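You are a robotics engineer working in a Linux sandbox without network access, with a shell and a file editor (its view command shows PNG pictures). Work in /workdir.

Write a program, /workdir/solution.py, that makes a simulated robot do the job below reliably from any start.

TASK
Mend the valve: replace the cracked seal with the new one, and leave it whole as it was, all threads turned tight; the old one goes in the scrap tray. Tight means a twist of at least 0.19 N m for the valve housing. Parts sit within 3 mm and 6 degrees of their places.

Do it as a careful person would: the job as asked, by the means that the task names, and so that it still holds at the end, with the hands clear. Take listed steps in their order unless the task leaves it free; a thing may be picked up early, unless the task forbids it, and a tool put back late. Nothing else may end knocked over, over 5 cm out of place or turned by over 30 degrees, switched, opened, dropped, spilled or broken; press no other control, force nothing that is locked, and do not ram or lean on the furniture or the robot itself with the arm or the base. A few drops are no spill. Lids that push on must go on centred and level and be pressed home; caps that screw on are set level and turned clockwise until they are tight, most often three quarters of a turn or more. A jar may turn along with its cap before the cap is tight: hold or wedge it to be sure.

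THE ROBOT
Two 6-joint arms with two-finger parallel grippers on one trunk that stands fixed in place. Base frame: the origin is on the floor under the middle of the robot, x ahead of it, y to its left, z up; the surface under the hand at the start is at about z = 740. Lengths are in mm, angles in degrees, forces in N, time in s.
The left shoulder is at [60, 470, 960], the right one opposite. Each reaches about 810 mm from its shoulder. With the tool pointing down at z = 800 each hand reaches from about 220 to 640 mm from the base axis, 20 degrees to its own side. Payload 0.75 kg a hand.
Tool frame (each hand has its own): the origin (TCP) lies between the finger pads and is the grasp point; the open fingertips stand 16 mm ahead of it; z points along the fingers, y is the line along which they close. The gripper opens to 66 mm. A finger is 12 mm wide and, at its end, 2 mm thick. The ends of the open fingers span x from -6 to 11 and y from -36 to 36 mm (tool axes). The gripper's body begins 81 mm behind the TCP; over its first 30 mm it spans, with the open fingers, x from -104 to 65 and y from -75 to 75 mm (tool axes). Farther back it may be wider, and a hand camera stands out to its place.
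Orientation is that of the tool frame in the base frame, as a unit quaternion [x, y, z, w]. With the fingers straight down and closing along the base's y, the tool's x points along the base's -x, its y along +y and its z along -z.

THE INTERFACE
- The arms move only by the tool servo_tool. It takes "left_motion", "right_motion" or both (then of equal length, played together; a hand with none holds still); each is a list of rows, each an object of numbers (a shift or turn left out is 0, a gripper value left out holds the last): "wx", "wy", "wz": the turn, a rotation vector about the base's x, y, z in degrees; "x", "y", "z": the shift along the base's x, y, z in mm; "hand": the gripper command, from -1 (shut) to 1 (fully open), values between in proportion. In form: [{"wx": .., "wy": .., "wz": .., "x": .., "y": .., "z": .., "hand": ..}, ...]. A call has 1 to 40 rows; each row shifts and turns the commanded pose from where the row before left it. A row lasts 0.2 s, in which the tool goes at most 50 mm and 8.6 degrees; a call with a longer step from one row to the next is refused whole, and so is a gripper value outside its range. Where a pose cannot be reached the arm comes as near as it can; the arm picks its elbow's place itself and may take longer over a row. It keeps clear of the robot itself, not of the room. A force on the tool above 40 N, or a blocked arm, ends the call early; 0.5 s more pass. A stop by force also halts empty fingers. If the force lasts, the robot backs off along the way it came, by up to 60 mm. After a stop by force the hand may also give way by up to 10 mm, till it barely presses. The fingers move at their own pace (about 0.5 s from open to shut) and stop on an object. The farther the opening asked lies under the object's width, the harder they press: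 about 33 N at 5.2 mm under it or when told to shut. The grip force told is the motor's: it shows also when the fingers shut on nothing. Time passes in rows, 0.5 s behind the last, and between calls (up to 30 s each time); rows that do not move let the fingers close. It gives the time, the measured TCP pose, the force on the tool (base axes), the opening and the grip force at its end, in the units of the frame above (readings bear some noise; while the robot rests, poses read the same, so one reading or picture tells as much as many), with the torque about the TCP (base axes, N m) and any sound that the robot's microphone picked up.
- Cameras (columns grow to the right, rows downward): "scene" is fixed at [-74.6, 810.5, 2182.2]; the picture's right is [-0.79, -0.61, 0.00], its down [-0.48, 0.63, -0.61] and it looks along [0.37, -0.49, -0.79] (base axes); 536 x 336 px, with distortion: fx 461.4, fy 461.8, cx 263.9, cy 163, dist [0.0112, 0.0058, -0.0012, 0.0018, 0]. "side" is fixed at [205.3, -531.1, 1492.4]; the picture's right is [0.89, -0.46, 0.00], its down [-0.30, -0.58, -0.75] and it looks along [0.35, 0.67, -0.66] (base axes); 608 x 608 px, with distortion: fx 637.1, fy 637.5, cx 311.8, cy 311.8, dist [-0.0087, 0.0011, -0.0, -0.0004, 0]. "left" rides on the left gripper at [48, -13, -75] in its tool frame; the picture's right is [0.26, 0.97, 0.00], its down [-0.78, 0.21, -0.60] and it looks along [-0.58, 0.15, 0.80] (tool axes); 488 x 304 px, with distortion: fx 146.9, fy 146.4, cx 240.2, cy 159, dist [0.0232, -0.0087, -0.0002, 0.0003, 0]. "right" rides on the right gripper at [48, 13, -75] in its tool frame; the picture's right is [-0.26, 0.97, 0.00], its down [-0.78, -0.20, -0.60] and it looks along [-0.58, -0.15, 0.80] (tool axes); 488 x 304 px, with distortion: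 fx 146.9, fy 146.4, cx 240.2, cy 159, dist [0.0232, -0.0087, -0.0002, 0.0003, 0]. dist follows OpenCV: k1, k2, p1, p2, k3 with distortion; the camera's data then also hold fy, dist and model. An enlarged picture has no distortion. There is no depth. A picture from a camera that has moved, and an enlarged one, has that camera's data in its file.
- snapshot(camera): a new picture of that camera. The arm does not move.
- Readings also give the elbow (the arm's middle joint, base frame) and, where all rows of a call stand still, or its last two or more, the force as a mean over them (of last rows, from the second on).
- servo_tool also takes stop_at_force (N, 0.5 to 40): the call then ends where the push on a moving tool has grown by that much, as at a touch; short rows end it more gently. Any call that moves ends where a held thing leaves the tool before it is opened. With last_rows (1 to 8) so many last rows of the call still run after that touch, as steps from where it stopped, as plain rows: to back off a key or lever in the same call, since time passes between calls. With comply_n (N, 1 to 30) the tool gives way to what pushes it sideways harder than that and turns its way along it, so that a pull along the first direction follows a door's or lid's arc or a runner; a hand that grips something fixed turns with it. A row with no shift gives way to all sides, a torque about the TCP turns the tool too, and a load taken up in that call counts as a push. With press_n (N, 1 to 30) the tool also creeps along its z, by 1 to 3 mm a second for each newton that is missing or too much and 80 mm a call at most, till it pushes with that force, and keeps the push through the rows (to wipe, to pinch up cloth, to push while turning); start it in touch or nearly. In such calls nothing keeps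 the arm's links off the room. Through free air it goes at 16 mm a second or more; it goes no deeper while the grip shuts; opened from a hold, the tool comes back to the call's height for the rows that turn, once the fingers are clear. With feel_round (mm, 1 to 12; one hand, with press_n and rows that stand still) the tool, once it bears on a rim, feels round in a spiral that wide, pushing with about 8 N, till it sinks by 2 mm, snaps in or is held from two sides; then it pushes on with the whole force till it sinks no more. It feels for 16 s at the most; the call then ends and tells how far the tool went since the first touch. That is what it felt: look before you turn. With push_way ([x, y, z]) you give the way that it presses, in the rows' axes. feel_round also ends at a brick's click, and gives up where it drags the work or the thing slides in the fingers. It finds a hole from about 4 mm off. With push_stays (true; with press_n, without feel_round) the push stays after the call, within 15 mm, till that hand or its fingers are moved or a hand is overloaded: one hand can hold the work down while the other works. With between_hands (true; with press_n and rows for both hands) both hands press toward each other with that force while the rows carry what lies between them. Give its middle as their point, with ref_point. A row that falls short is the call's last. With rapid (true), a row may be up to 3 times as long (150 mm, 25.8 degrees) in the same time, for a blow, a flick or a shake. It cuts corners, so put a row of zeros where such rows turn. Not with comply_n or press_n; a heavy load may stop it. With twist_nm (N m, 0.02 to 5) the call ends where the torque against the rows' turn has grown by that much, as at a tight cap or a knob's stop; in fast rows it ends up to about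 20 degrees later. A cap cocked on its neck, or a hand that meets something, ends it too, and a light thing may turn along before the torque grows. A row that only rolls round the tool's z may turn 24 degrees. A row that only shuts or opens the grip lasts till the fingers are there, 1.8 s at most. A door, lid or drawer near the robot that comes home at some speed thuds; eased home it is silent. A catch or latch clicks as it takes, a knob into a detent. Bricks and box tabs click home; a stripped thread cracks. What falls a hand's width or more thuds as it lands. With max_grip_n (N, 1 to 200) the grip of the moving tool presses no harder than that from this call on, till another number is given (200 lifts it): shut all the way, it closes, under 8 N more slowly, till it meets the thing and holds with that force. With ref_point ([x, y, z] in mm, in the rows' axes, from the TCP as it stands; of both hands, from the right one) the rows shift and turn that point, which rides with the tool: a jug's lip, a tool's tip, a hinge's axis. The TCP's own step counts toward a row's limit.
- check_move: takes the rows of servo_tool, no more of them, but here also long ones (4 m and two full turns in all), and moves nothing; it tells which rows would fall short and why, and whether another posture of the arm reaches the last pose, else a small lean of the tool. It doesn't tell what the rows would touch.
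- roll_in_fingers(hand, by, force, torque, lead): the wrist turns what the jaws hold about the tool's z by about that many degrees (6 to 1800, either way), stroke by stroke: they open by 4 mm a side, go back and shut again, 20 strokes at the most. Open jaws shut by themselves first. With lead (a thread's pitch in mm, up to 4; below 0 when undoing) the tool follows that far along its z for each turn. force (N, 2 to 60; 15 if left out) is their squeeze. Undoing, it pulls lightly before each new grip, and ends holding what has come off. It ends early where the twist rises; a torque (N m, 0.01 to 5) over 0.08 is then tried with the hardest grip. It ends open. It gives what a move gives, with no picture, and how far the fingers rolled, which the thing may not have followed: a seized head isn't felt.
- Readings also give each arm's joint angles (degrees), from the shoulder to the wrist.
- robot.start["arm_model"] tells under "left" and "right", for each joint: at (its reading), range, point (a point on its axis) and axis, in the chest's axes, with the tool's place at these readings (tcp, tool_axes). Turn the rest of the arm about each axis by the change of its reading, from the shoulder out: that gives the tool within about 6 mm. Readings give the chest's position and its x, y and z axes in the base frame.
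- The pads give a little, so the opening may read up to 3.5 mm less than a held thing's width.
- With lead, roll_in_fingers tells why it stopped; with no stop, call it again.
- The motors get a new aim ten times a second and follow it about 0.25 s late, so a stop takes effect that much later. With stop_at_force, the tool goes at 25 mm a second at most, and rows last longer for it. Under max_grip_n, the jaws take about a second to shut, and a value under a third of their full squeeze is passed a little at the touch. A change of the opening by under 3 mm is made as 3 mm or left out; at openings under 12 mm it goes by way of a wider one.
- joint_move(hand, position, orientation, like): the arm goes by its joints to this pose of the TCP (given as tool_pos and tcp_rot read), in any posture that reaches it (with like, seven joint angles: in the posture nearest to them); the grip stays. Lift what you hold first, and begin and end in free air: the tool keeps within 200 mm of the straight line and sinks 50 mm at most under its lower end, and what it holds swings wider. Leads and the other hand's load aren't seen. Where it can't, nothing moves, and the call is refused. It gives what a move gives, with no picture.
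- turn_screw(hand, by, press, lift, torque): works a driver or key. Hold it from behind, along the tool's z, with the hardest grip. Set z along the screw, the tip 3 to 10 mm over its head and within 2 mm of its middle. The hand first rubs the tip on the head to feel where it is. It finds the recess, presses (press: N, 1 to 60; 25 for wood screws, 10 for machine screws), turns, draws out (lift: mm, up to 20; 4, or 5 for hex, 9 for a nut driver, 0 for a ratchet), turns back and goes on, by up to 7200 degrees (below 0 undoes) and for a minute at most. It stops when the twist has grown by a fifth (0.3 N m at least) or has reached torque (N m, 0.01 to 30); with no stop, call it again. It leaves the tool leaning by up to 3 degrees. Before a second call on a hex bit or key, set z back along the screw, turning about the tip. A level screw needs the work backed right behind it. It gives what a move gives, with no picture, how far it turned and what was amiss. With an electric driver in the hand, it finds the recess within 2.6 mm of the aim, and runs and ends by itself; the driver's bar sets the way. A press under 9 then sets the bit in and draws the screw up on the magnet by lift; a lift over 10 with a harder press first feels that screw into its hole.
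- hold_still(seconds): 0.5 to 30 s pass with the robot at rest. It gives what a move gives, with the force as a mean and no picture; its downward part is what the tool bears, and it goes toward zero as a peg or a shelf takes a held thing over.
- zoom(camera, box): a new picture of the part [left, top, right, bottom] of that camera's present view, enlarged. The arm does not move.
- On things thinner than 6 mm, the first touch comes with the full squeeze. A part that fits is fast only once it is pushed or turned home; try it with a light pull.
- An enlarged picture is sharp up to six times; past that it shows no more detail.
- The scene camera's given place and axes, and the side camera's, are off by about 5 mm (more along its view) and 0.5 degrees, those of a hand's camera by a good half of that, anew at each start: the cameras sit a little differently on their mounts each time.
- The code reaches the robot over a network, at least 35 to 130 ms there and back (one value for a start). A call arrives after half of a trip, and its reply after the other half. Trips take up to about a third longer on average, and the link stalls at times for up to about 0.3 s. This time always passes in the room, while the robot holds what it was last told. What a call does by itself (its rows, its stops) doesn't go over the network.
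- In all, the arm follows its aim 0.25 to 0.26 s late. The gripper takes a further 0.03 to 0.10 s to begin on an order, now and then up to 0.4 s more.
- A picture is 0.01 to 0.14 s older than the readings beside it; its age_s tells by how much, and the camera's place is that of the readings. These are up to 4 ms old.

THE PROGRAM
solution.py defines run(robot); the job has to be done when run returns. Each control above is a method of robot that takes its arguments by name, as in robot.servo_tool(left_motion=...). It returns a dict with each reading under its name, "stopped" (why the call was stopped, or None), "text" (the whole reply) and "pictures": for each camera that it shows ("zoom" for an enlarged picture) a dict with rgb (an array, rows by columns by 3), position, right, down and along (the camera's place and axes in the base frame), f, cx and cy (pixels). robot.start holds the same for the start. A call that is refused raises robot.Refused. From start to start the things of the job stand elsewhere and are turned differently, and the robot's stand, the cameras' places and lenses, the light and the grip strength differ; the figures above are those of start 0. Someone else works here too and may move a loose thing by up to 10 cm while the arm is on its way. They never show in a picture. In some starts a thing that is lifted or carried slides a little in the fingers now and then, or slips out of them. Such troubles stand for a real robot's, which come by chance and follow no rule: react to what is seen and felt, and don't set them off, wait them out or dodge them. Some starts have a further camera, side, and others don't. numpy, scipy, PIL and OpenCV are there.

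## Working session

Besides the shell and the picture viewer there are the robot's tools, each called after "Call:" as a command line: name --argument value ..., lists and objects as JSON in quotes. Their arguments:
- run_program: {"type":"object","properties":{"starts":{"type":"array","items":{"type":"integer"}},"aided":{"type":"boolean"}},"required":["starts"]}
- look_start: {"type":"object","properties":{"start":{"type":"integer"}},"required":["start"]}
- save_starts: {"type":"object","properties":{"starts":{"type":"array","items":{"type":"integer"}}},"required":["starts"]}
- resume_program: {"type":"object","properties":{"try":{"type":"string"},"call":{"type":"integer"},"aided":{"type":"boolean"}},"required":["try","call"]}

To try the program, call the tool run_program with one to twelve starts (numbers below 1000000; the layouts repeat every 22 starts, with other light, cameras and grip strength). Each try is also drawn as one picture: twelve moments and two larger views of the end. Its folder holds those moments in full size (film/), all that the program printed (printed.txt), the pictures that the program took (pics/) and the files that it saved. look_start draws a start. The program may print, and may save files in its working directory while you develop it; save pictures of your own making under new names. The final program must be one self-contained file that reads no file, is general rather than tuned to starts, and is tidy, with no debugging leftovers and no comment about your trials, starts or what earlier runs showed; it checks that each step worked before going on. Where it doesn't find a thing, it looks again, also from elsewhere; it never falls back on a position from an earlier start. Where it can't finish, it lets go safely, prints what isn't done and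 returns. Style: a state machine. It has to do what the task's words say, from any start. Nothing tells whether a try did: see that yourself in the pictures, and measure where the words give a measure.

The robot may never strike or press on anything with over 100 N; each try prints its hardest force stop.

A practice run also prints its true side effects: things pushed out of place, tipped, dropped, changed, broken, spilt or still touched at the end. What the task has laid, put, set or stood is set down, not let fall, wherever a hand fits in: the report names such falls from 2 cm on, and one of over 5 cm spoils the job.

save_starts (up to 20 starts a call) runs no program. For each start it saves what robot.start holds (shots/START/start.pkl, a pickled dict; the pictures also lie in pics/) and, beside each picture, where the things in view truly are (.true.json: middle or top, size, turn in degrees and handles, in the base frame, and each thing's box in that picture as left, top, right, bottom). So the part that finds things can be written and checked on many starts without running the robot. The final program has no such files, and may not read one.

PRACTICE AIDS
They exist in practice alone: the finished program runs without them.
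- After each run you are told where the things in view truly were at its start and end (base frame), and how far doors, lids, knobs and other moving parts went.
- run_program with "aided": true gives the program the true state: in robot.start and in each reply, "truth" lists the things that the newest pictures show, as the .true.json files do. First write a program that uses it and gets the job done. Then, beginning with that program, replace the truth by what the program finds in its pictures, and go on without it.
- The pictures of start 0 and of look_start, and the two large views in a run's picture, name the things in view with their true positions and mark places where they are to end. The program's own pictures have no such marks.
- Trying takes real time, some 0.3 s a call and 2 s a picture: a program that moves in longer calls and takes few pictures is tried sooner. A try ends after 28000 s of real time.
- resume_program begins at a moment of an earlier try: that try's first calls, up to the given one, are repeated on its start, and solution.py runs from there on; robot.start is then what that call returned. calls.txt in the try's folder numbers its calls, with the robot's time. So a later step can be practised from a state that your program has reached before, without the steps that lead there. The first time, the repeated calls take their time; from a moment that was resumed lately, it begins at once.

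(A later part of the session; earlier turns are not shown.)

Call:
run_program --starts '[14,15,18,19,20,21,6,7,9,12,2,4]' --aided true

```text
start 14: the program ran to its end; ended at 1149 s after 569 calls; force stops 0; side effects: none; picture: runs/079_start14/film.png
truly, at the start (base frame, mm): valve piston middle [520.0, 260.0, 822.0], turned -90.0 degrees; new seal middle [463.0, 38.0, 762.0], turned -53.0 degrees; valve housing middle [520.0, 260.0, 804.0], turned -90.0 degrees; housing lid middle [520.0, 260.0, 845.0], turned -90.0 degrees; overflow funnel middle [520.0, 260.0, 884.0], turned -90.0 degrees; cracked seal middle [520.0, 260.0, 789.0], turned -90.0 degrees; scrap top [520.0, -230.0, 744.0], turned -90.0 degrees; seal stand middle [463.0, 38.0, 753.0], turned -53.0 degrees; scrap tray middle [520.0, -230.0, 752.0], turned -90.0 degrees
truly, at the end (base frame, mm): valve piston middle [519.0, 260.0, 822.0], turned -95.0 degrees; new seal middle [518.0, 260.0, 789.0], turned -37.0 degrees; valve float middle [520.0, 260.0, 819.0], turned -125.0 degrees; valve housing middle [520.0, 260.0, 804.0], turned -90.0 degrees; housing lid middle [520.0, 260.0, 845.0], turned -108.0 degrees; overflow funnel middle [519.0, 260.0, 884.0], turned -96.0 degrees; cracked seal middle [522.0, -227.0, 746.0], turned 136.0 degrees; scrap top [522.0, -229.0, 744.0], turned -90.0 degrees; scrap tray middle [522.0, -229.0, 752.0], turned -90.0 degrees; seal stand middle [464.0, 38.0, 753.0], turned -53.0 degrees
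TROUBLE thread_float call 328 the float is not where it was ['put_on_tube', 'fetch', 'pick']
== leave call 567 t 1143.0
END ok

start 15: the program ran to its end; ended at 1147 s after 594 calls; force stops 0; side effects: none; picture: runs/079_start15/film.png
truly, at the start (base frame, mm): valve piston middle [570.0, 310.0, 822.0], turned -90.0 degrees; new seal middle [603.0, 35.0, 762.0], turned -88.0 degrees; valve housing middle [570.0, 310.0, 804.0], turned -90.0 degrees; housing lid middle [570.0, 310.0, 845.0], turned -90.0 degrees; overflow funnel middle [570.0, 310.0, 884.0], turned -90.0 degrees; cracked seal middle [570.0, 310.0, 789.0], turned -90.0 degrees; scrap top [570.0, -180.0, 744.0], turned -90.0 degrees; seal stand middle [603.0, 35.0, 753.0], turned -88.0 degrees
truly, at the end (base frame, mm): valve piston middle [571.0, 310.0, 822.0], turned -94.0 degrees; new seal middle [570.0, 310.0, 789.0], turned -110.0 degrees; backing collar middle [572.0, 310.0, 799.0], turned -121.0 degrees; valve housing middle [570.0, 310.0, 804.0], turned -90.0 degrees; housing lid middle [570.0, 310.0, 845.0], turned -116.0 degrees; overflow funnel middle [571.0, 310.0, 884.0], turned -90.0 degrees; cracked seal middle [580.0, -174.0, 746.0], turned 135.0 degrees; scrap top [571.0, -179.0, 744.0], turned -90.0 degrees; scrap tray middle [571.0, -179.0, 752.0], turned -90.0 degrees
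TROUBLE fit_funnel call 501 the funnel is not home []
TROUBLE fit_funnel call 538 the funnel is not home []
== leave call 592 t 1140.0
END ok

start 18: the program ran to its end; ended at 1224 s after 669 calls; force stops 1, the hardest at 40 N; side effects: none; picture: runs/079_start18/film.png
truly, at the start (base frame, mm): valve piston middle [520.0, 310.0, 822.0], turned -90.0 degrees; new seal middle [491.0, 124.0, 762.0], turned -97.0 degrees; backing collar middle [520.0, 310.0, 799.0], turned -90.0 degrees; valve housing middle [520.0, 310.0, 804.0], turned -90.0 degrees; housing lid middle [520.0, 310.0, 845.0], turned -90.0 degrees; overflow funnel middle [520.0, 310.0, 884.0], turned -90.0 degrees; cracked seal middle [520.0, 310.0, 789.0], turned -90.0 degrees; scrap top [520.0, -180.0, 744.0], turned -90.0 degrees; seal stand middle [491.0, 124.0, 753.0], turned -97.0 degrees; scrap tray middle [520.0, -180.0, 752.0], turned -90.0 degrees
truly, at the end (base frame, mm): valve piston middle [520.0, 310.0, 822.0], turned -102.0 degrees; new seal middle [520.0, 310.0, 789.0], turned -84.0 degrees; backing collar middle [519.0, 310.0, 799.0], turned -121.0 degrees; valve housing middle [520.0, 310.0, 804.0], turned -90.0 degrees; housing lid middle [520.0, 310.0, 845.0], turned -121.0 degrees; overflow funnel middle [520.0, 309.0, 885.0], turned -95.0 degrees; cracked seal middle [522.0, -169.0, 746.0], turned 127.0 degrees; scrap top [522.0, -172.0, 744.0], turned -90.0 degrees; scrap tray middle [522.0, -172.0, 752.0], turned -90.0 degrees; seal stand middle [491.0, 124.0, 753.0], turned -97.0 degrees
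TROUBLE strip call 190 the cracked seal has slipped out of the left hand ['logged_shove', 'shove', 'press']
TROUBLE fit_lid call 509 the lid has slipped out of the left hand ['push_to', 'logged_shove', 'shove']
TROUBLE fit_funnel call 606 the funnel is not home []
== leave call 667 t 1218.1
END ok

start 19: the program ran to its end; ended at 1073 s after 543 calls; force stops 0; side effects: none; picture: runs/079_start19/film.png
truly, at the start (base frame, mm): valve piston middle [470.0, 260.0, 822.0], turned -90.0 degrees; new seal middle [485.0, 89.0, 762.0], turned -115.0 degrees; valve housing middle [470.0, 260.0, 804.0], turned -90.0 degrees; housing lid middle [470.0, 260.0, 845.0], turned -90.0 degrees; overflow funnel middle [470.0, 260.0, 884.0], turned -90.0 degrees; scrap top [470.0, -230.0, 744.0], turned -90.0 degrees; seal stand middle [485.0, 89.0, 753.0], turned -115.0 degrees; scrap tray middle [470.0, -230.0, 752.0], turned -90.0 degrees
truly, at the end (base frame, mm): valve piston middle [470.0, 260.0, 822.0], turned -82.0 degrees; new seal middle [469.0, 260.0, 789.0], turned -100.0 degrees; valve housing middle [470.0, 260.0, 804.0], turned -90.0 degrees; housing lid middle [470.0, 260.0, 845.0], turned -111.0 degrees; overflow funnel middle [469.0, 260.0, 885.0], turned -97.0 degrees; cracked seal middle [471.0, -214.0, 746.0], turned 148.0 degrees; scrap top [471.0, -222.0, 744.0], turned -90.0 degrees; scrap tray middle [471.0, -222.0, 752.0], turned -90.0 degrees; seal stand middle [484.0, 89.0, 753.0], turned -115.0 degrees
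TROUBLE find_valve call 3 the fingers do not show []
== leave call 541 t 1067.4
END ok

start 20: the program ran to its end; ended at 486 s after 206 calls; force stops 0; side effects: fv worn is still touched; fv piston is still touched; picture: runs/079_start20/film.png
truly, at the start (base frame, mm): valve piston middle [470.0, 260.0, 822.0], turned -90.0 degrees; new seal middle [448.0, 4.0, 762.0], turned -60.0 degrees; valve housing middle [470.0, 260.0, 804.0], turned -90.0 degrees; housing lid middle [470.0, 260.0, 845.0], turned -90.0 degrees; overflow funnel middle [470.0, 260.0, 884.0], turned -90.0 degrees; scrap top [470.0, -230.0, 744.0], turned -90.0 degrees; seal stand middle [448.0, 4.0, 753.0], turned -60.0 degrees; scrap tray middle [470.0, -230.0, 752.0], turned -90.0 degrees; leaflet middle [726.0, 51.0, 873.0], turned -97.0 degrees
truly, at the end (base frame, mm): valve piston middle [532.0, -339.0, 976.0], turned -166.0 degrees; new seal middle [448.0, 4.0, 762.0], turned -60.0 degrees; backing collar middle [368.0, 456.0, 748.0], turned -100.0 degrees; valve float middle [444.0, 610.0, 752.0], turned -82.0 degrees; valve housing middle [470.0, 260.0, 804.0], turned -90.0 degrees; housing lid middle [354.0, 557.0, 749.0], turned -72.0 degrees; overflow funnel middle [433.0, 519.0, 759.0], turned -60.0 degrees; cracked seal middle [364.0, 123.0, 1033.0], turned -139.0 degrees; scrap top [470.0, -230.0, 744.0], turned -90.0 degrees; scrap tray middle [470.0, -230.0, 752.0], turned -90.0 degrees; seal stand middle [448.0, 4.0, 753.0], turned -60.0 degrees; leaflet middle [726.0, 51.0, 873.0], turned -97.0 degrees
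TROUBLE pass_old_seal call 206 the left hand does not reach [331.  -3. 773.] ['set_down', 'lay', 'go']
TROUBLE pass_old_seal call 206 the left hand does not reach [331.  -3. 773.] ['set_down', 'lay', 'go']
TROUBLE pass_old_seal call 206 the left hand does not reach [331.  -3. 773.] ['set_down', 'lay', 'go']
TROUBLE pass_old_seal call 206 the left hand does not reach [331.  -3. 773.] ['set_down', 'lay', 'go']
TROUBLE pass_old_seal call 206 the left hand does not reach [331.  -3. 773.] ['set_down', 'lay', 'go']
TROUBLE pass_old_seal call 206 the left hand does not reach [331.  -3. 773.] ['set_down', 'lay', 'go']
== pass_old_seal call 206 t 485.7
END OutOfReach('the left hand does not reach [331.  -3. 773.]')

start 21: the program ran to its end; ended at 1079 s after 558 calls; force stops 0; side effects: none; picture: runs/079_start21/film.png
truly, at the start (base frame, mm): valve piston middle [520.0, 210.0, 822.0], turned -90.0 degrees; new seal middle [424.0, -82.0, 762.0], turned -104.0 degrees; valve housing middle [520.0, 210.0, 804.0], turned -90.0 degrees; housing lid middle [520.0, 210.0, 845.0], turned -90.0 degrees; overflow funnel middle [520.0, 210.0, 884.0], turned -90.0 degrees; cracked seal middle [520.0, 210.0, 789.0], turned -90.0 degrees; scrap top [520.0, -280.0, 744.0], turned -90.0 degrees; seal stand middle [424.0, -82.0, 753.0], turned -104.0 degrees; leaflet middle [716.0, -1.0, 873.0], turned -85.0 degrees; scrap tray middle [520.0, -280.0, 752.0], turned -90.0 degrees
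truly, at the end (base frame, mm): valve piston middle [520.0, 211.0, 822.0], turned -89.0 degrees; new seal middle [520.0, 211.0, 789.0], turned -105.0 degrees; valve housing middle [520.0, 210.0, 804.0], turned -90.0 degrees; housing lid middle [520.0, 210.0, 845.0], turned -110.0 degrees; overflow funnel middle [520.0, 211.0, 884.0], turned -100.0 degrees; cracked seal middle [328.0, 88.0, 742.0], turned -156.0 degrees; scrap top [520.0, -280.0, 744.0], turned -90.0 degrees; seal stand middle [424.0, -82.0, 753.0], turned -104.0 degrees
TROUBLE scrap_seal call 518 the cracked seal is not where it was ['pick', 'approach', 'confirm']
TROUBLE scrap_seal call 530 the right hand does not reach [343.  74. 812.] ['pick', 'approach', 'go']
TROUBLE scrap_seal call 537 the right hand does not reach [343.  74. 812.] ['pick', 'approach', 'go']
TROUBLE scrap_seal call 544 the right hand does not reach [343.  75. 812.] ['pick', 'approach', 'go']
TROUBLE scrap_seal call 551 the right hand does not reach [342.  71. 825.] ['pick', 'approach', 'go']
TROUBLE scrap_seal call 558 the right hand does not reach [342.  71. 825.] ['pick', 'approach', 'go']
== scrap_seal call 557 t 1076.9
END OutOfReach('the right hand does not reach [342.  71. 825.]')

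start 6: the program ran to its end; ended at 1061 s after 539 calls; force stops 0; side effects: none; picture: runs/079_start6/film.png
truly, at the start (base frame, mm): valve piston middle [470.0, 310.0, 822.0], turned -90.0 degrees; new seal middle [427.0, 78.0, 762.0], turned -80.0 degrees; backing collar middle [470.0, 310.0, 799.0], turned -90.0 degrees; valve housing middle [470.0, 310.0, 804.0], turned -90.0 degrees; housing lid middle [470.0, 310.0, 845.0], turned -90.0 degrees; overflow funnel middle [470.0, 310.0, 884.0], turned -90.0 degrees; cracked seal middle [470.0, 310.0, 789.0], turned -90.0 degrees; scrap top [470.0, -180.0, 744.0], turned -90.0 degrees; seal stand middle [427.0, 78.0, 753.0], turned -80.0 degrees; scrap tray middle [470.0, -180.0, 752.0], turned -90.0 degrees
truly, at the end (base frame, mm): valve piston middle [469.0, 310.0, 822.0], turned -97.0 degrees; new seal middle [469.0, 310.0, 789.0], turned -57.0 degrees; backing collar middle [469.0, 310.0, 799.0], turned -124.0 degrees; valve housing middle [470.0, 310.0, 804.0], turned -90.0 degrees; housing lid middle [470.0, 310.0, 845.0], turned -114.0 degrees; overflow funnel middle [469.0, 310.0, 884.0], turned -94.0 degrees; cracked seal middle [473.0, -165.0, 746.0], turned 135.0 degrees; scrap top [471.0, -179.0, 744.0], turned -90.0 degrees; scrap tray middle [471.0, -179.0, 752.0], turned -90.0 degrees; seal stand middle [427.0, 78.0, 753.0], turned -80.0 degrees
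== leave call 537 t 1055.1
END ok

start 7: the program ran to its end; ended at 1124 s after 571 calls; force stops 0; side effects: fv funnel on the floor; picture: runs/079_start7/film.png
truly, at the start (base frame, mm): valve piston middle [570.0, 260.0, 822.0], turned -90.0 degrees; new seal middle [466.0, -18.0, 762.0], turned -128.0 degrees; valve housing middle [570.0, 260.0, 804.0], turned -90.0 degrees; housing lid middle [570.0, 260.0, 845.0], turned -90.0 degrees; overflow funnel middle [570.0, 260.0, 884.0], turned -90.0 degrees; scrap top [570.0, -230.0, 744.0], turned -90.0 degrees; seal stand middle [466.0, -18.0, 753.0], turned -128.0 degrees; scrap tray middle [570.0, -230.0, 752.0], turned -90.0 degrees; leaflet middle [741.0, -8.0, 873.0], turned -91.0 degrees
truly, at the end (base frame, mm): valve piston middle [571.0, 261.0, 822.0], turned -92.0 degrees; new seal middle [571.0, 260.0, 789.0], turned -120.0 degrees; backing collar middle [570.0, 261.0, 799.0], turned -114.0 degrees; valve housing middle [570.0, 260.0, 804.0], turned -90.0 degrees; housing lid middle [570.0, 260.0, 845.0], turned -114.0 degrees; overflow funnel middle [-731.0, 920.0, 14.0], turned 124.0 degrees; cracked seal middle [322.0, 2.0, 742.0], turned -164.0 degrees; scrap top [570.0, -230.0, 744.0], turned -90.0 degrees; seal stand middle [465.0, -18.0, 753.0], turned -127.0 degrees; leaflet middle [741.0, -8.0, 873.0], turned -91.0 degrees; scrap tray middle [570.0, -230.0, 752.0], turned -90.0 degrees
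TROUBLE fit_funnel call 531 the funnel does not show on the piston ['let_go_on', 'check_level']
TROUBLE find_lost call 566 out of reach ['search', 'go', 'straight']
TROUBLE recover call 568 out of reach ['turn_right_down', 'straight']
TROUBLE recover call 569 the right hand does not reach [424. 140. 893.] ['turn_right_down', 'straight', 'move']
TROUBLE recover call 570 the right hand does not reach [424. 140. 893.] ['turn_right_down', 'straight', 'move']
TROUBLE recover call 571 the right hand does not reach [424. 140. 893.] ['turn_right_down', 'straight', 'move']
== recover call 570 t 1122.6
END OutOfReach('the right hand does not reach [424. 140. 893.]')

start 9: the program ran to its end; ended at 1027 s after 531 calls; force stops 0; side effects: none; picture: runs/079_start9/film.png
truly, at the start (base frame, mm): valve piston middle [520.0, 360.0, 822.0], turned -90.0 degrees; new seal middle [435.0, 167.0, 762.0], turned -58.0 degrees; valve housing middle [520.0, 360.0, 804.0], turned -90.0 degrees; housing lid middle [520.0, 360.0, 845.0], turned -90.0 degrees; overflow funnel middle [520.0, 360.0, 884.0], turned -90.0 degrees; cracked seal middle [520.0, 360.0, 789.0], turned -90.0 degrees; scrap top [520.0, -130.0, 744.0], turned -90.0 degrees; seal stand middle [435.0, 167.0, 753.0], turned -58.0 degrees; scrap tray middle [520.0, -130.0, 752.0], turned -90.0 degrees
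truly, at the end (base frame, mm): valve piston middle [520.0, 360.0, 822.0], turned -89.0 degrees; new seal middle [520.0, 360.0, 789.0], turned -32.0 degrees; valve housing middle [520.0, 360.0, 804.0], turned -90.0 degrees; housing lid middle [520.0, 360.0, 846.0], turned -118.0 degrees; overflow funnel middle [520.0, 360.0, 885.0], turned -86.0 degrees; cracked seal middle [526.0, -124.0, 746.0], turned 133.0 degrees; scrap top [520.0, -127.0, 744.0], turned -90.0 degrees; scrap tray middle [520.0, -127.0, 752.0], turned -90.0 degrees; seal stand middle [436.0, 167.0, 753.0], turned -58.0 degrees
== leave call 529 t 1020.4
END ok

start 12: the program ran to its end; ended at 1080 s after 530 calls; force stops 0; side effects: none; picture: runs/079_start12/film.png
truly, at the start (base frame, mm): valve piston middle [520.0, 260.0, 822.0], turned -90.0 degrees; new seal middle [519.0, -58.0, 762.0], turned -79.0 degrees; valve housing middle [520.0, 260.0, 804.0], turned -90.0 degrees; housing lid middle [520.0, 260.0, 845.0], turned -90.0 degrees; overflow funnel middle [520.0, 260.0, 884.0], turned -90.0 degrees; scrap top [520.0, -230.0, 744.0], turned -90.0 degrees; seal stand middle [519.0, -58.0, 753.0], turned -79.0 degrees; scrap tray middle [520.0, -230.0, 752.0], turned -90.0 degrees
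truly, at the end (base frame, mm): valve piston middle [520.0, 260.0, 822.0], turned -94.0 degrees; new seal middle [519.0, 260.0, 789.0], turned -94.0 degrees; valve housing middle [520.0, 260.0, 804.0], turned -90.0 degrees; housing lid middle [520.0, 260.0, 845.0], turned -112.0 degrees; overflow funnel middle [520.0, 261.0, 885.0], turned -91.0 degrees; cracked seal middle [525.0, -231.0, 746.0], turned 135.0 degrees; scrap top [521.0, -236.0, 744.0], turned -90.0 degrees; scrap tray middle [521.0, -236.0, 752.0], turned -90.0 degrees; seal stand middle [519.0, -57.0, 753.0], turned -79.0 degrees
== leave call 528 t 1074.1
END ok

start 2: the program ran to its end; ended at 1046 s after 539 calls; force stops 0; side effects: none; picture: runs/079_start2/film.png
truly, at the start (base frame, mm): valve piston middle [470.0, 210.0, 822.0], turned -90.0 degrees; new seal middle [435.0, -18.0, 762.0], turned -57.0 degrees; valve housing middle [470.0, 210.0, 804.0], turned -90.0 degrees; housing lid middle [470.0, 210.0, 845.0], turned -90.0 degrees; overflow funnel middle [470.0, 210.0, 884.0], turned -90.0 degrees; scrap top [470.0, -280.0, 744.0], turned -90.0 degrees; seal stand middle [435.0, -18.0, 753.0], turned -57.0 degrees; scrap tray middle [470.0, -280.0, 752.0], turned -90.0 degrees; leaflet middle [675.0, 166.0, 873.0], turned -77.0 degrees
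truly, at the end (base frame, mm): valve piston middle [470.0, 210.0, 822.0], turned -86.0 degrees; new seal middle [470.0, 210.0, 789.0], turned -47.0 degrees; valve housing middle [470.0, 210.0, 804.0], turned -90.0 degrees; housing lid middle [470.0, 210.0, 845.0], turned -111.0 degrees; overflow funnel middle [470.0, 210.0, 885.0], turned -95.0 degrees; cracked seal middle [474.0, -282.0, 746.0], turned 158.0 degrees; scrap top [473.0, -285.0, 744.0], turned -90.0 degrees; scrap tray middle [473.0, -285.0, 752.0], turned -90.0 degrees; seal stand middle [435.0, -18.0, 753.0], turned -57.0 degrees
== leave call 537 t 1040.7
END ok

start 4: the program ran to its end; ended at 1044 s after 548 calls; force stops 0; side effects: none; picture: runs/079_start4/film.png
truly, at the start (base frame, mm): valve piston middle [520.0, 310.0, 822.0], turned -90.0 degrees; new seal middle [493.0, 149.0, 762.0], turned -58.0 degrees; valve housing middle [520.0, 310.0, 804.0], turned -90.0 degrees; housing lid middle [520.0, 310.0, 845.0], turned -90.0 degrees; overflow funnel middle [520.0, 310.0, 884.0], turned -90.0 degrees; cracked seal middle [520.0, 310.0, 789.0], turned -90.0 degrees; scrap top [520.0, -180.0, 744.0], turned -90.0 degrees; seal stand middle [493.0, 149.0, 753.0], turned -58.0 degrees; scrap tray middle [520.0, -180.0, 752.0], turned -90.0 degrees
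truly, at the end (base frame, mm): valve piston middle [519.0, 310.0, 822.0], turned -93.0 degrees; new seal middle [519.0, 311.0, 789.0], turned -39.0 degrees; valve housing middle [520.0, 310.0, 804.0], turned -90.0 degrees; housing lid middle [520.0, 310.0, 846.0], turned -113.0 degrees; overflow funnel middle [519.0, 310.0, 884.0], turned -93.0 degrees; cracked seal middle [524.0, -170.0, 746.0], turned 135.0 degrees; scrap top [522.0, -171.0, 744.0], turned -89.0 degrees; scrap tray middle [522.0, -171.0, 752.0], turned -89.0 degrees; seal stand middle [492.0, 149.0, 753.0], turned -58.0 degrees
== leave call 546 t 1038.2
END ok
```

```bash
cd /workdir && for s in 7 15 18; do echo "=== $s"; awk '/== fit_lid/{p=1} p' runs/079_start$s/full.txt | head -60; done; cat hs.py cmp.py
```

```text
=== 7
== fit_lid call 427 t 891.7
   #56 l lid 0.62 n143 [-0.  -1.4  0.1 -0.8 -0.5] err [ 6.7 -1.6  0.1] tilt 0.9/0
   #57 l lid 0.66 n199 [ 0.3 -0.2 -0.3 -0.4 -0.8] err [ 6.8 -1.7 -0.3] tilt 0.9/0
   close lid at [1.  0.  7.3] -> [1.1 0.3 7.5] w 57.5 F [ 4.3  1.  -2.4] [-0.4 -0.2  0.1]
   #58 l lid 0.80 n265 [-0.7 -0.7  0.7  0.1 -0.4] err [ 8.  -1.7  0.9] tilt 0.3/0
   #59 l valve 0.90 n149 [ 0.4 -0.1  0.3  0.  -0.8] err [ 8.  -1.3  0.3] tilt 0.8/0
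   ! call 469 servo_tool ['heard: snap']  
   shove 25 calls, short 4.2 F [19.6 -9.   1.6] work moved [0. 0. 0.]
   #60 l valve 0.93 n211 [ 0.7 -0.2 -1.1 -0.   0.1] err [ 9.3 -1.3 -1.1] tilt 0.1/0
   gauge lid True 96.8 err [ 8.5 -1.1  0.8] tilt 0.0/0
== fit_funnel call 478 t 976.9
   #61 l funnel 0.66 n151 [-1.7 -2.5  0.6 -0.6  0.3] err [ 6.2 -2.8  0.6] tilt 0.6/0
   #62 l funnel 0.70 n213 [ 0.   0.2 -0.1 -0.2 -0.3] err [ 6.4 -2.4 -0.1] tilt 0.4/0
   close funnel at [-0.3  0.1 22.6] -> [ 0.5  0.5 22.9] w 32.8 F [-2.8 -0.5 -3.7] [-0.3  1.  -1. ]
   #63 l funnel 0.72 n128 [ 0.4 -0.7  4.2 -0.7 -0.9] err [ 8.4 -1.5  1. ] tilt 1.1/2
   #64 l valve 0.97 n141 [ 0.8 -0.9 -1.8 -0.2 -0.4] err [ 8.9 -1.7 -1.8] tilt 0.4/0
   shove 30 calls, short -0.8 F [-8.1  2.9 -2.2] work moved [0. 0. 0.]
   ! call 528 servo_tool ['heard: thud']  
   ! call 529 servo_tool ['heard: thud']  
   #65 l valve 0.56 n151 [ 0.  -0.2 -1.1 -0.   0.1] err [ 8.7 -1.3 -1.1] tilt 0.1/0
   gauge funnel False 865.0 err [1309.5 -661.1  870. ] tilt 0.0/77
TROUBLE fit_funnel call 531 the funnel does not show on the piston ['let_go_on', 'check_level']
== recover call 531 t 1057.3
== find_lost call 537 t 1067.5
   #66 l valve 0.84 n256 [-0.2 -0.2 -0.2 -0.1  0.2] err [ 8.5 -1.2 -0.2] tilt 0.2/0
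   gauge funnel False 865.0 err [1309.5 -661.1  870. ] tilt 0.0/77
   #67 l valve 0.78 n252 [ 0.  -0.4 -1.6 -0.3  0.8] err [ 9.4 -1.2 -1.6] tilt 0.8/0
   gauge funnel False 865.0 err [1309.5 -661.1  870. ] tilt 0.0/77
   #68 l funnel 0.16 n8 [ 110.7 -380.3 -124.2   -0.3    0.3] err [ 1420.3 -1041.3   745.8] tilt 0.4/77
   #69 l funnel 0.11 n10 [ 109.2 -384.4 -121.2   -2.1   -1.8] err [ 1418.1 -1044.8   748.8] tilt 2.8/77
   #70 l funnel 0.13 n14 [ 108.1 -385.9 -132.4   -0.7   -3.6] err [ 1416.4 -1046.8   737.6] tilt 3.7/77
   ! call 566 servo_tool   REACH
TROUBLE find_lost call 566 out of reach ['search', 'go', 'straight']
== recover call 566 t 1117.5
   ! call 568 servo_tool   REACH
TROUBLE recover call 568 out of reach ['turn_right_down', 'straight']
== recover call 568 t 1120.0
TROUBLE recover call 569 the right hand does not reach [424. 140. 893.] ['turn_right_down', 'straight', 'move']
== recover call 569 t 1121.3
TROUBLE recover call 570 the right hand does not reach [424. 140. 893.] ['turn_right_down', 'straight', 'move']
== recover call 570 t 1122.6
TROUBLE recover call 571 the right hand does not reach [424. 140. 893.] ['turn_right_down', 'straight', 'move']
Traceback (most recent call last):
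  File "solution.py", line 1660, in run
    try: test(robot)
         ~~~~^^^^^^^
  File "solution.py", line 1709, in test
    drive(setup(robot))
    ~~~~~^^^^^^^^^^^^^^
  File "solution.py", line 1681, in drive
    try: state(); state=j.next_state()
         ~~~~~^^
  File "solution.py", line 1562, in recover
    self.turn_right_down()
    ~~~~~~~~~~~~~~~~~~~~^^
  File "solution.py", line 1295, in turn_right_down
    right.straight(pose(-70 * unit(right.place[:3, 2] * [1, 1, 0])) @ right.place, 50)
    ~~~~~~~~~~~~~~^^^^^^^^^^^^^^^^^^^^^^^^^^^^^^^^^^^^^^^^^^^^^^^^^^^^^^^^^^^^^^^^^^^^
  File "solution.py", line 1046, in straight
    stopped = self.move(goal, speed, **options)
=== 15
== fit_lid call 386 t 834.5
   #55 l lid 0.75 n182 [ 0.9  0.4  0.   0.2 -0.1] err [ 8.3 -0.6  0. ] tilt 0.2/0
   #56 l lid 0.74 n230 [-0.1 -0.1 -0.1  0.1  0. ] err [ 8.2 -0.8 -0.1] tilt 0.1/0
   close lid at [-1.  -0.6  8.5] -> [-0.5 -0.5  8.7] w 57.1 F [-5.7 -0.4 -3.7] [ 0.   0.8 -1.1]
   #57 l lid 0.97 n319 [ 0.7 -0.4  0.1 -0.1 -0.6] err [11.5  2.8 -0.3] tilt 0.8/0
   #58 l valve 0.88 n182 [ 0.1 -0.2 -0.2 -0.2 -0.4] err [11.   2.2 -0.2] tilt 0.4/0
   shove 7 calls, short -2.6 F [-2.2  0.9 -2.5] work moved [0. 0. 0.]
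   ! call 432 servo_tool ['heard: snap']  
   shove 26 calls, short 2.0 F [2.7 0.4 0.2] work moved [0. 0. 0.]
   #59 l valve 0.89 n247 [ 0.4 -0.3  0.1  0.1 -0. ] err [11.6  1.7  0.1] tilt 0.1/0
   gauge lid True 96.1 err [11.3  2.1  0.1] tilt 0.0/0
== fit_funnel call 449 t 929.6
   #60 l funnel 0.91 n211 [-0.5 -0.8  0.5 -0.3  0.4] err [ 5.8 -0.8  0.5] tilt 0.5/0
   #61 l funnel 0.88 n266 [-0.3 -0.   0.2 -0.1  0.3] err [ 5.9 -0.6  0.2] tilt 0.3/0
   close funnel at [ 0.5 -0.2 21.9] -> [ 0.6 -0.4 22.1] w 33.4 F [ 5.3  1.5 -2.9] [ 2.8  1.  -0.2]
   #62 l funnel 0.81 n196 [-2.3  0.3  1.2  1.5  3.9] err [11.1  2.8  1. ] tilt 4.5/4
   #63 l valve 0.86 n150 [ 0.1 -0.  -0.1 -0.  -0.1] err [11.3  2.1 -0.1] tilt 0.1/0
   shove 31 calls, short 0.2 F [-0.2  0.5 -0.8] work moved [0. 0. 0.]
   #64 l valve 0.96 n251 [ 0.6 -0.3  0.3 -0.2 -0.2] err [11.6  2.   0.3] tilt 0.3/0
   gauge funnel True 97.5 err [12.3  1.1  0.5] tilt 0.0/0
TROUBLE fit_funnel call 501 the funnel is not home []
== recover call 501 t 1004.4
== fit_funnel call 507 t 1014.2
   #65 l valve 0.90 n255 [ 0.3 -0.1 -0.8 -0.1 -0.3] err [11.2  2.1 -0.8] tilt 0.3/0
   gauge funnel True 98.2 err [12.3  1.1  1.2] tilt 0.0/0
   close funnel at [ 1.3 -0.6 23.1] -> [ 1.4 -0.5 23.1] w 32.9 F [10.4 -3.5  1.2] [10.9 -3.5  0.7]
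   shove 20 calls, short 0.2 F [ 0.6 -0.2  0.8] work moved [0. 0. 0.]
   #66 l valve 0.96 n298 [-0.2  0.   0.9  0.1  0. ] err [11.1  2.   0.9] tilt 0.1/0
   gauge funnel True 97.5 err [12.3  1.1  0.5] tilt 0.0/0
TROUBLE fit_funnel call 538 the funnel is not home []
== recover call 538 t 1050.1
== fit_funnel call 544 t 1059.8
   #67 l valve 0.91 n280 [-0.3  0.1 -0.3  0.  -0.1] err [10.8  2.2 -0.3] tilt 0.1/0
   gauge funnel True 98.1 err [12.3  1.1  1.1] tilt 0.0/0
   close funnel at [ 0.5 -0.3 23.4] -> [ 0.7 -0.2 23.5] w 34.8 F [-6.4  1.5 -3.7] [ 3.8 -1.2  0.2]
   ! call 567 servo_tool ['heard: snap']  
   shove 18 calls, short -0.9 F [-0.3  0.1 -0.2] work moved [0. 0. 0.]
   #68 l valve 0.95 n282 [-0.1  0.3  0.2  0.1  0.6] err [11.8  2.2  0.2] tilt 0.6/0
   surprise 37 True
   gauge funnel True 96.5 err [10.3  2.1  0.5] tilt 0.0/0
== scrap_seal call 572 t 1092.2
   #69 r cracked seal 0.97 n249 [-4.  -6.5 10.7 -0.2 -0.9] err [12.8 -8.9 10.7] tilt 0.9/0
   #70 r cracked seal 0.97 n331 [ 0.  -0.3 -0.4  0.1 -0.3] err [14.6 -1.5 -0.4] tilt 0.4/0
   close cracked seal at [0.3 1.3 0.5] -> [0.8 1.6 1. ] w 44.5 F [0.9 2.2 0.6] [-3.7 -5.1 -0.2]
   #71 r scrap tray 0.85 n70 [ 7.1 -6.9  3.6 -0.4 -0.7] err [20.7 -5.   4.1] tilt 0.8/0
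== leave call 592 t 1140.0
=== 18
== fit_lid call 431 t 887.1
   #58 l lid 0.64 n149 [ 2.4 -0.2 -2.7  0.4 -2.8] err [14.1  3.5 -2.7] tilt 2.9/0
   #59 l lid 0.69 n215 [-1.2  0.4  1.4 -0.3 -0.2] err [12.4  3.5  1.4] tilt 0.3/0
   close lid at [-0.6 -0.2  7.8] -> [-0.1 -0.3  8. ] w 57.4 F [-0.8 -1.2 -1.8] [-0.3 -0.6  0.5]
   #60 l lid 0.83 n270 [ 0.2  0.2  1.1 -0.2 -0.4] err [10.7  2.6  0.8] tilt 0.6/0
   #61 l valve 0.77 n198 [-0.5 -0.3 -2.4 -0.2  0. ] err [10.5  2.1 -2.4] tilt 0.2/0
   ! call 457 servo_tool  stopped in row 9 (left hand): the force on the tool changed by as much as was asked; the c 
   shove 17 calls, short 3.8 F [ 1.6 -1.2  0.5] work moved [0. 0. 0.]
   ! call 475 servo_tool  stopped in row 6 (left hand): the force on the tool changed by as much as was asked; the c 
   shove 13 calls, short 6.4 F [ 0.5 -0.4 -1.8] work moved [0. 0. 0.]
TROUBLE fit_lid call 509 the lid has slipped out of the left hand ['push_to', 'logged_shove', 'shove']
== recover call 509 t 993.1
== find_lost call 515 t 1003.9
   #62 l valve 0.59 n221 [ 0.4 -0.4 -0.5 -0.2 -0.1] err [11.2  2.  -0.5] tilt 0.3/0
   #63 l valve 0.60 n225 [-0.   0.2 -0.2 -0.1 -0.1] err [10.8  2.4 -0.2] tilt 0.2/0
   gauge lid True 98.4 err [10.9  2.2  1.4] tilt 0.0/0
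== fit_lid call 520 t 1008.0
   #64 l valve 0.96 n315 [ 0.2 -0.1 -0.3 -0.1 -0.1] err [11.1  2.1 -0.3] tilt 0.1/0
   gauge lid True 98.6 err [10.9  2.2  1.6] tilt 0.0/0
   close lid at [-1.8  0.7  6.6] -> [-1.7  0.6  7.4] w 55.9 F [ 1.4 -0.9 -0.2] [-8.7  3.7 -0.6]
   ! call 532 servo_tool ['heard: snap']  
   shove 21 calls, short 3.8 F [-4.3  1.1  0.8] work moved [0. 0. 0.]
   #65 l valve 0.95 n333 [0.1 0.1 0.2 0.  0.1] err [11.1  2.2  0.2] tilt 0.1/0
   gauge lid True 97.1 err [10.9  2.2  1.1] tilt 0.0/0
== fit_funnel call 551 t 1046.0
   #66 l funnel 0.82 n199 [ 0.9 -1.1 -0.5 -1.4 -1.3] err [12.7  3.1 -0.6] tilt 1.9/0
   #67 l funnel 0.81 n252 [ 0.5 -0.4  0.1 -0.7 -1. ] err [12.4  3.4  0.1] tilt 1.2/0
   close funnel at [-0.3  0.2 23.9] -> [-0.   0.3 24. ] w 33.7 F [-0.9  1.   0.1] [ 0.3 -0.3  0.3]
   #68 l funnel 0.77 n177 [-0.8 -1.3  1.9 -2.9  1.5] err [10.3  2.5  1.1] tilt 3.4/3
   #69 l valve 0.97 n233 [ 0.2 -0.3 -0.7 -0.3 -0.3] err [10.8  2.2 -0.7] tilt 0.4/0
   shove 34 calls, short 0.2 F [ 3.  -1.6  2.6] work moved [0. 0. 0.]
   #70 l valve 0.82 n289 [-0.1  0.7  1.8  0.3  0.1] err [10.9  2.5  1.8] tilt 0.3/0
   gauge funnel True 97.6 err [10.9  2.2  0.6] tilt 0.0/0
TROUBLE fit_funnel call 606 the funnel is not home []
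== recover call 606 t 1122.8
== fit_funnel call 612 t 1132.2
   #71 l valve 0.84 n301 [ 0.2 -0.1 -1.   0.  -0.1] err [11.1  2.  -1. ] tilt 0.1/0
   gauge funnel True 97.5 err [10.9  2.2  0.5] tilt 0.0/0
   close funnel at [-1.4  0.7 21.4] -> [-1.2  0.2 22.2] w 33.3 F [-10.2   3.3  -5.2] [-9.   4.   0.4]
   shove 22 calls, short 0.2 F [ 7.5 -1.7  4. ] work moved [0. 0. 0.]
   #72 l valve 0.81 n294 [-0.   0.2  1.2  0.2 -0.1] err [10.8  2.1  1.2] tilt 0.3/0
   gauge funnel True 97.3 err [10.9  3.2  0.3] tilt 0.0/0
== scrap_seal call 647 t 1172.3
   #73 r cracked seal 0.93 n244 [ 3.5 -1.1  7.1  0.2 -0.6] err [12.6  2.5  7.1] tilt 0.7/0
   #74 r cracked seal 0.95 n321 [ 0.2 -0.5 -0.3  0.2 -0.3] err [11.6  0.1 -0.3] tilt 0.4/0
   close cracked seal at [-0.2 -0.3  0.4] -> [-0.8  0.3  0.9] w 45.9 F [ -7.2 -15.7  -0.7] [ -6.2 -11.3  -0.3]
   #75 r scrap tray 0.96 n69 [-2.1 -6.8  1.1 -1.7 -0.5] err [12.3 -1.4  1.6] tilt 1.8/0
== leave call 667 t 1218.1
import sys,glob,re
d=sorted(glob.glob('runs/'+sys.argv[1]))[-1]; a,b=int(sys.argv[2]),int(sys.argv[3]); st=int(sys.argv[4]) if len(sys.argv)>4 else 1
for l in open(d+'/hist.txt').read().split('\n'):
    n=int(l.split()[0])
    if a<=n<=b and (n-a)%st==0: print(re.sub(r'\.([ \]])',r'\1',re.sub(r' +',' ',l.replace('servo ','').replace('[ ','['))))
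# cmp.py run:idx,idx ... -> pics/a.png
from dev import *
ims=[];lab=[]
for a in sys.argv[1:]:
    r,ix=a.split(':'); d=sorted(glob.glob('runs/'+r))[-1]; L=pickle.load(open(d+'/log.pkl','rb'))
    for i in eval('['+ix+']'):
        e=L[i]; im=e['rgb'].copy()
        if e.get('marks') is not None:
            for u,g in zip(e['marks'],e['good']): cv2.circle(im,tuple(int(v) for v in np.clip(u,-999,999)*16),14,(255,0,255) if g else (255,255,0),-1,cv2.LINE_AA,4)
        ims.append(im);lab.append('%s #%d %s c%s'%(d.split('start')[-1],i%len(L),e['tag'],e.get('n')))
sheet(ims,3,'pics/a.png',1,lab)
```

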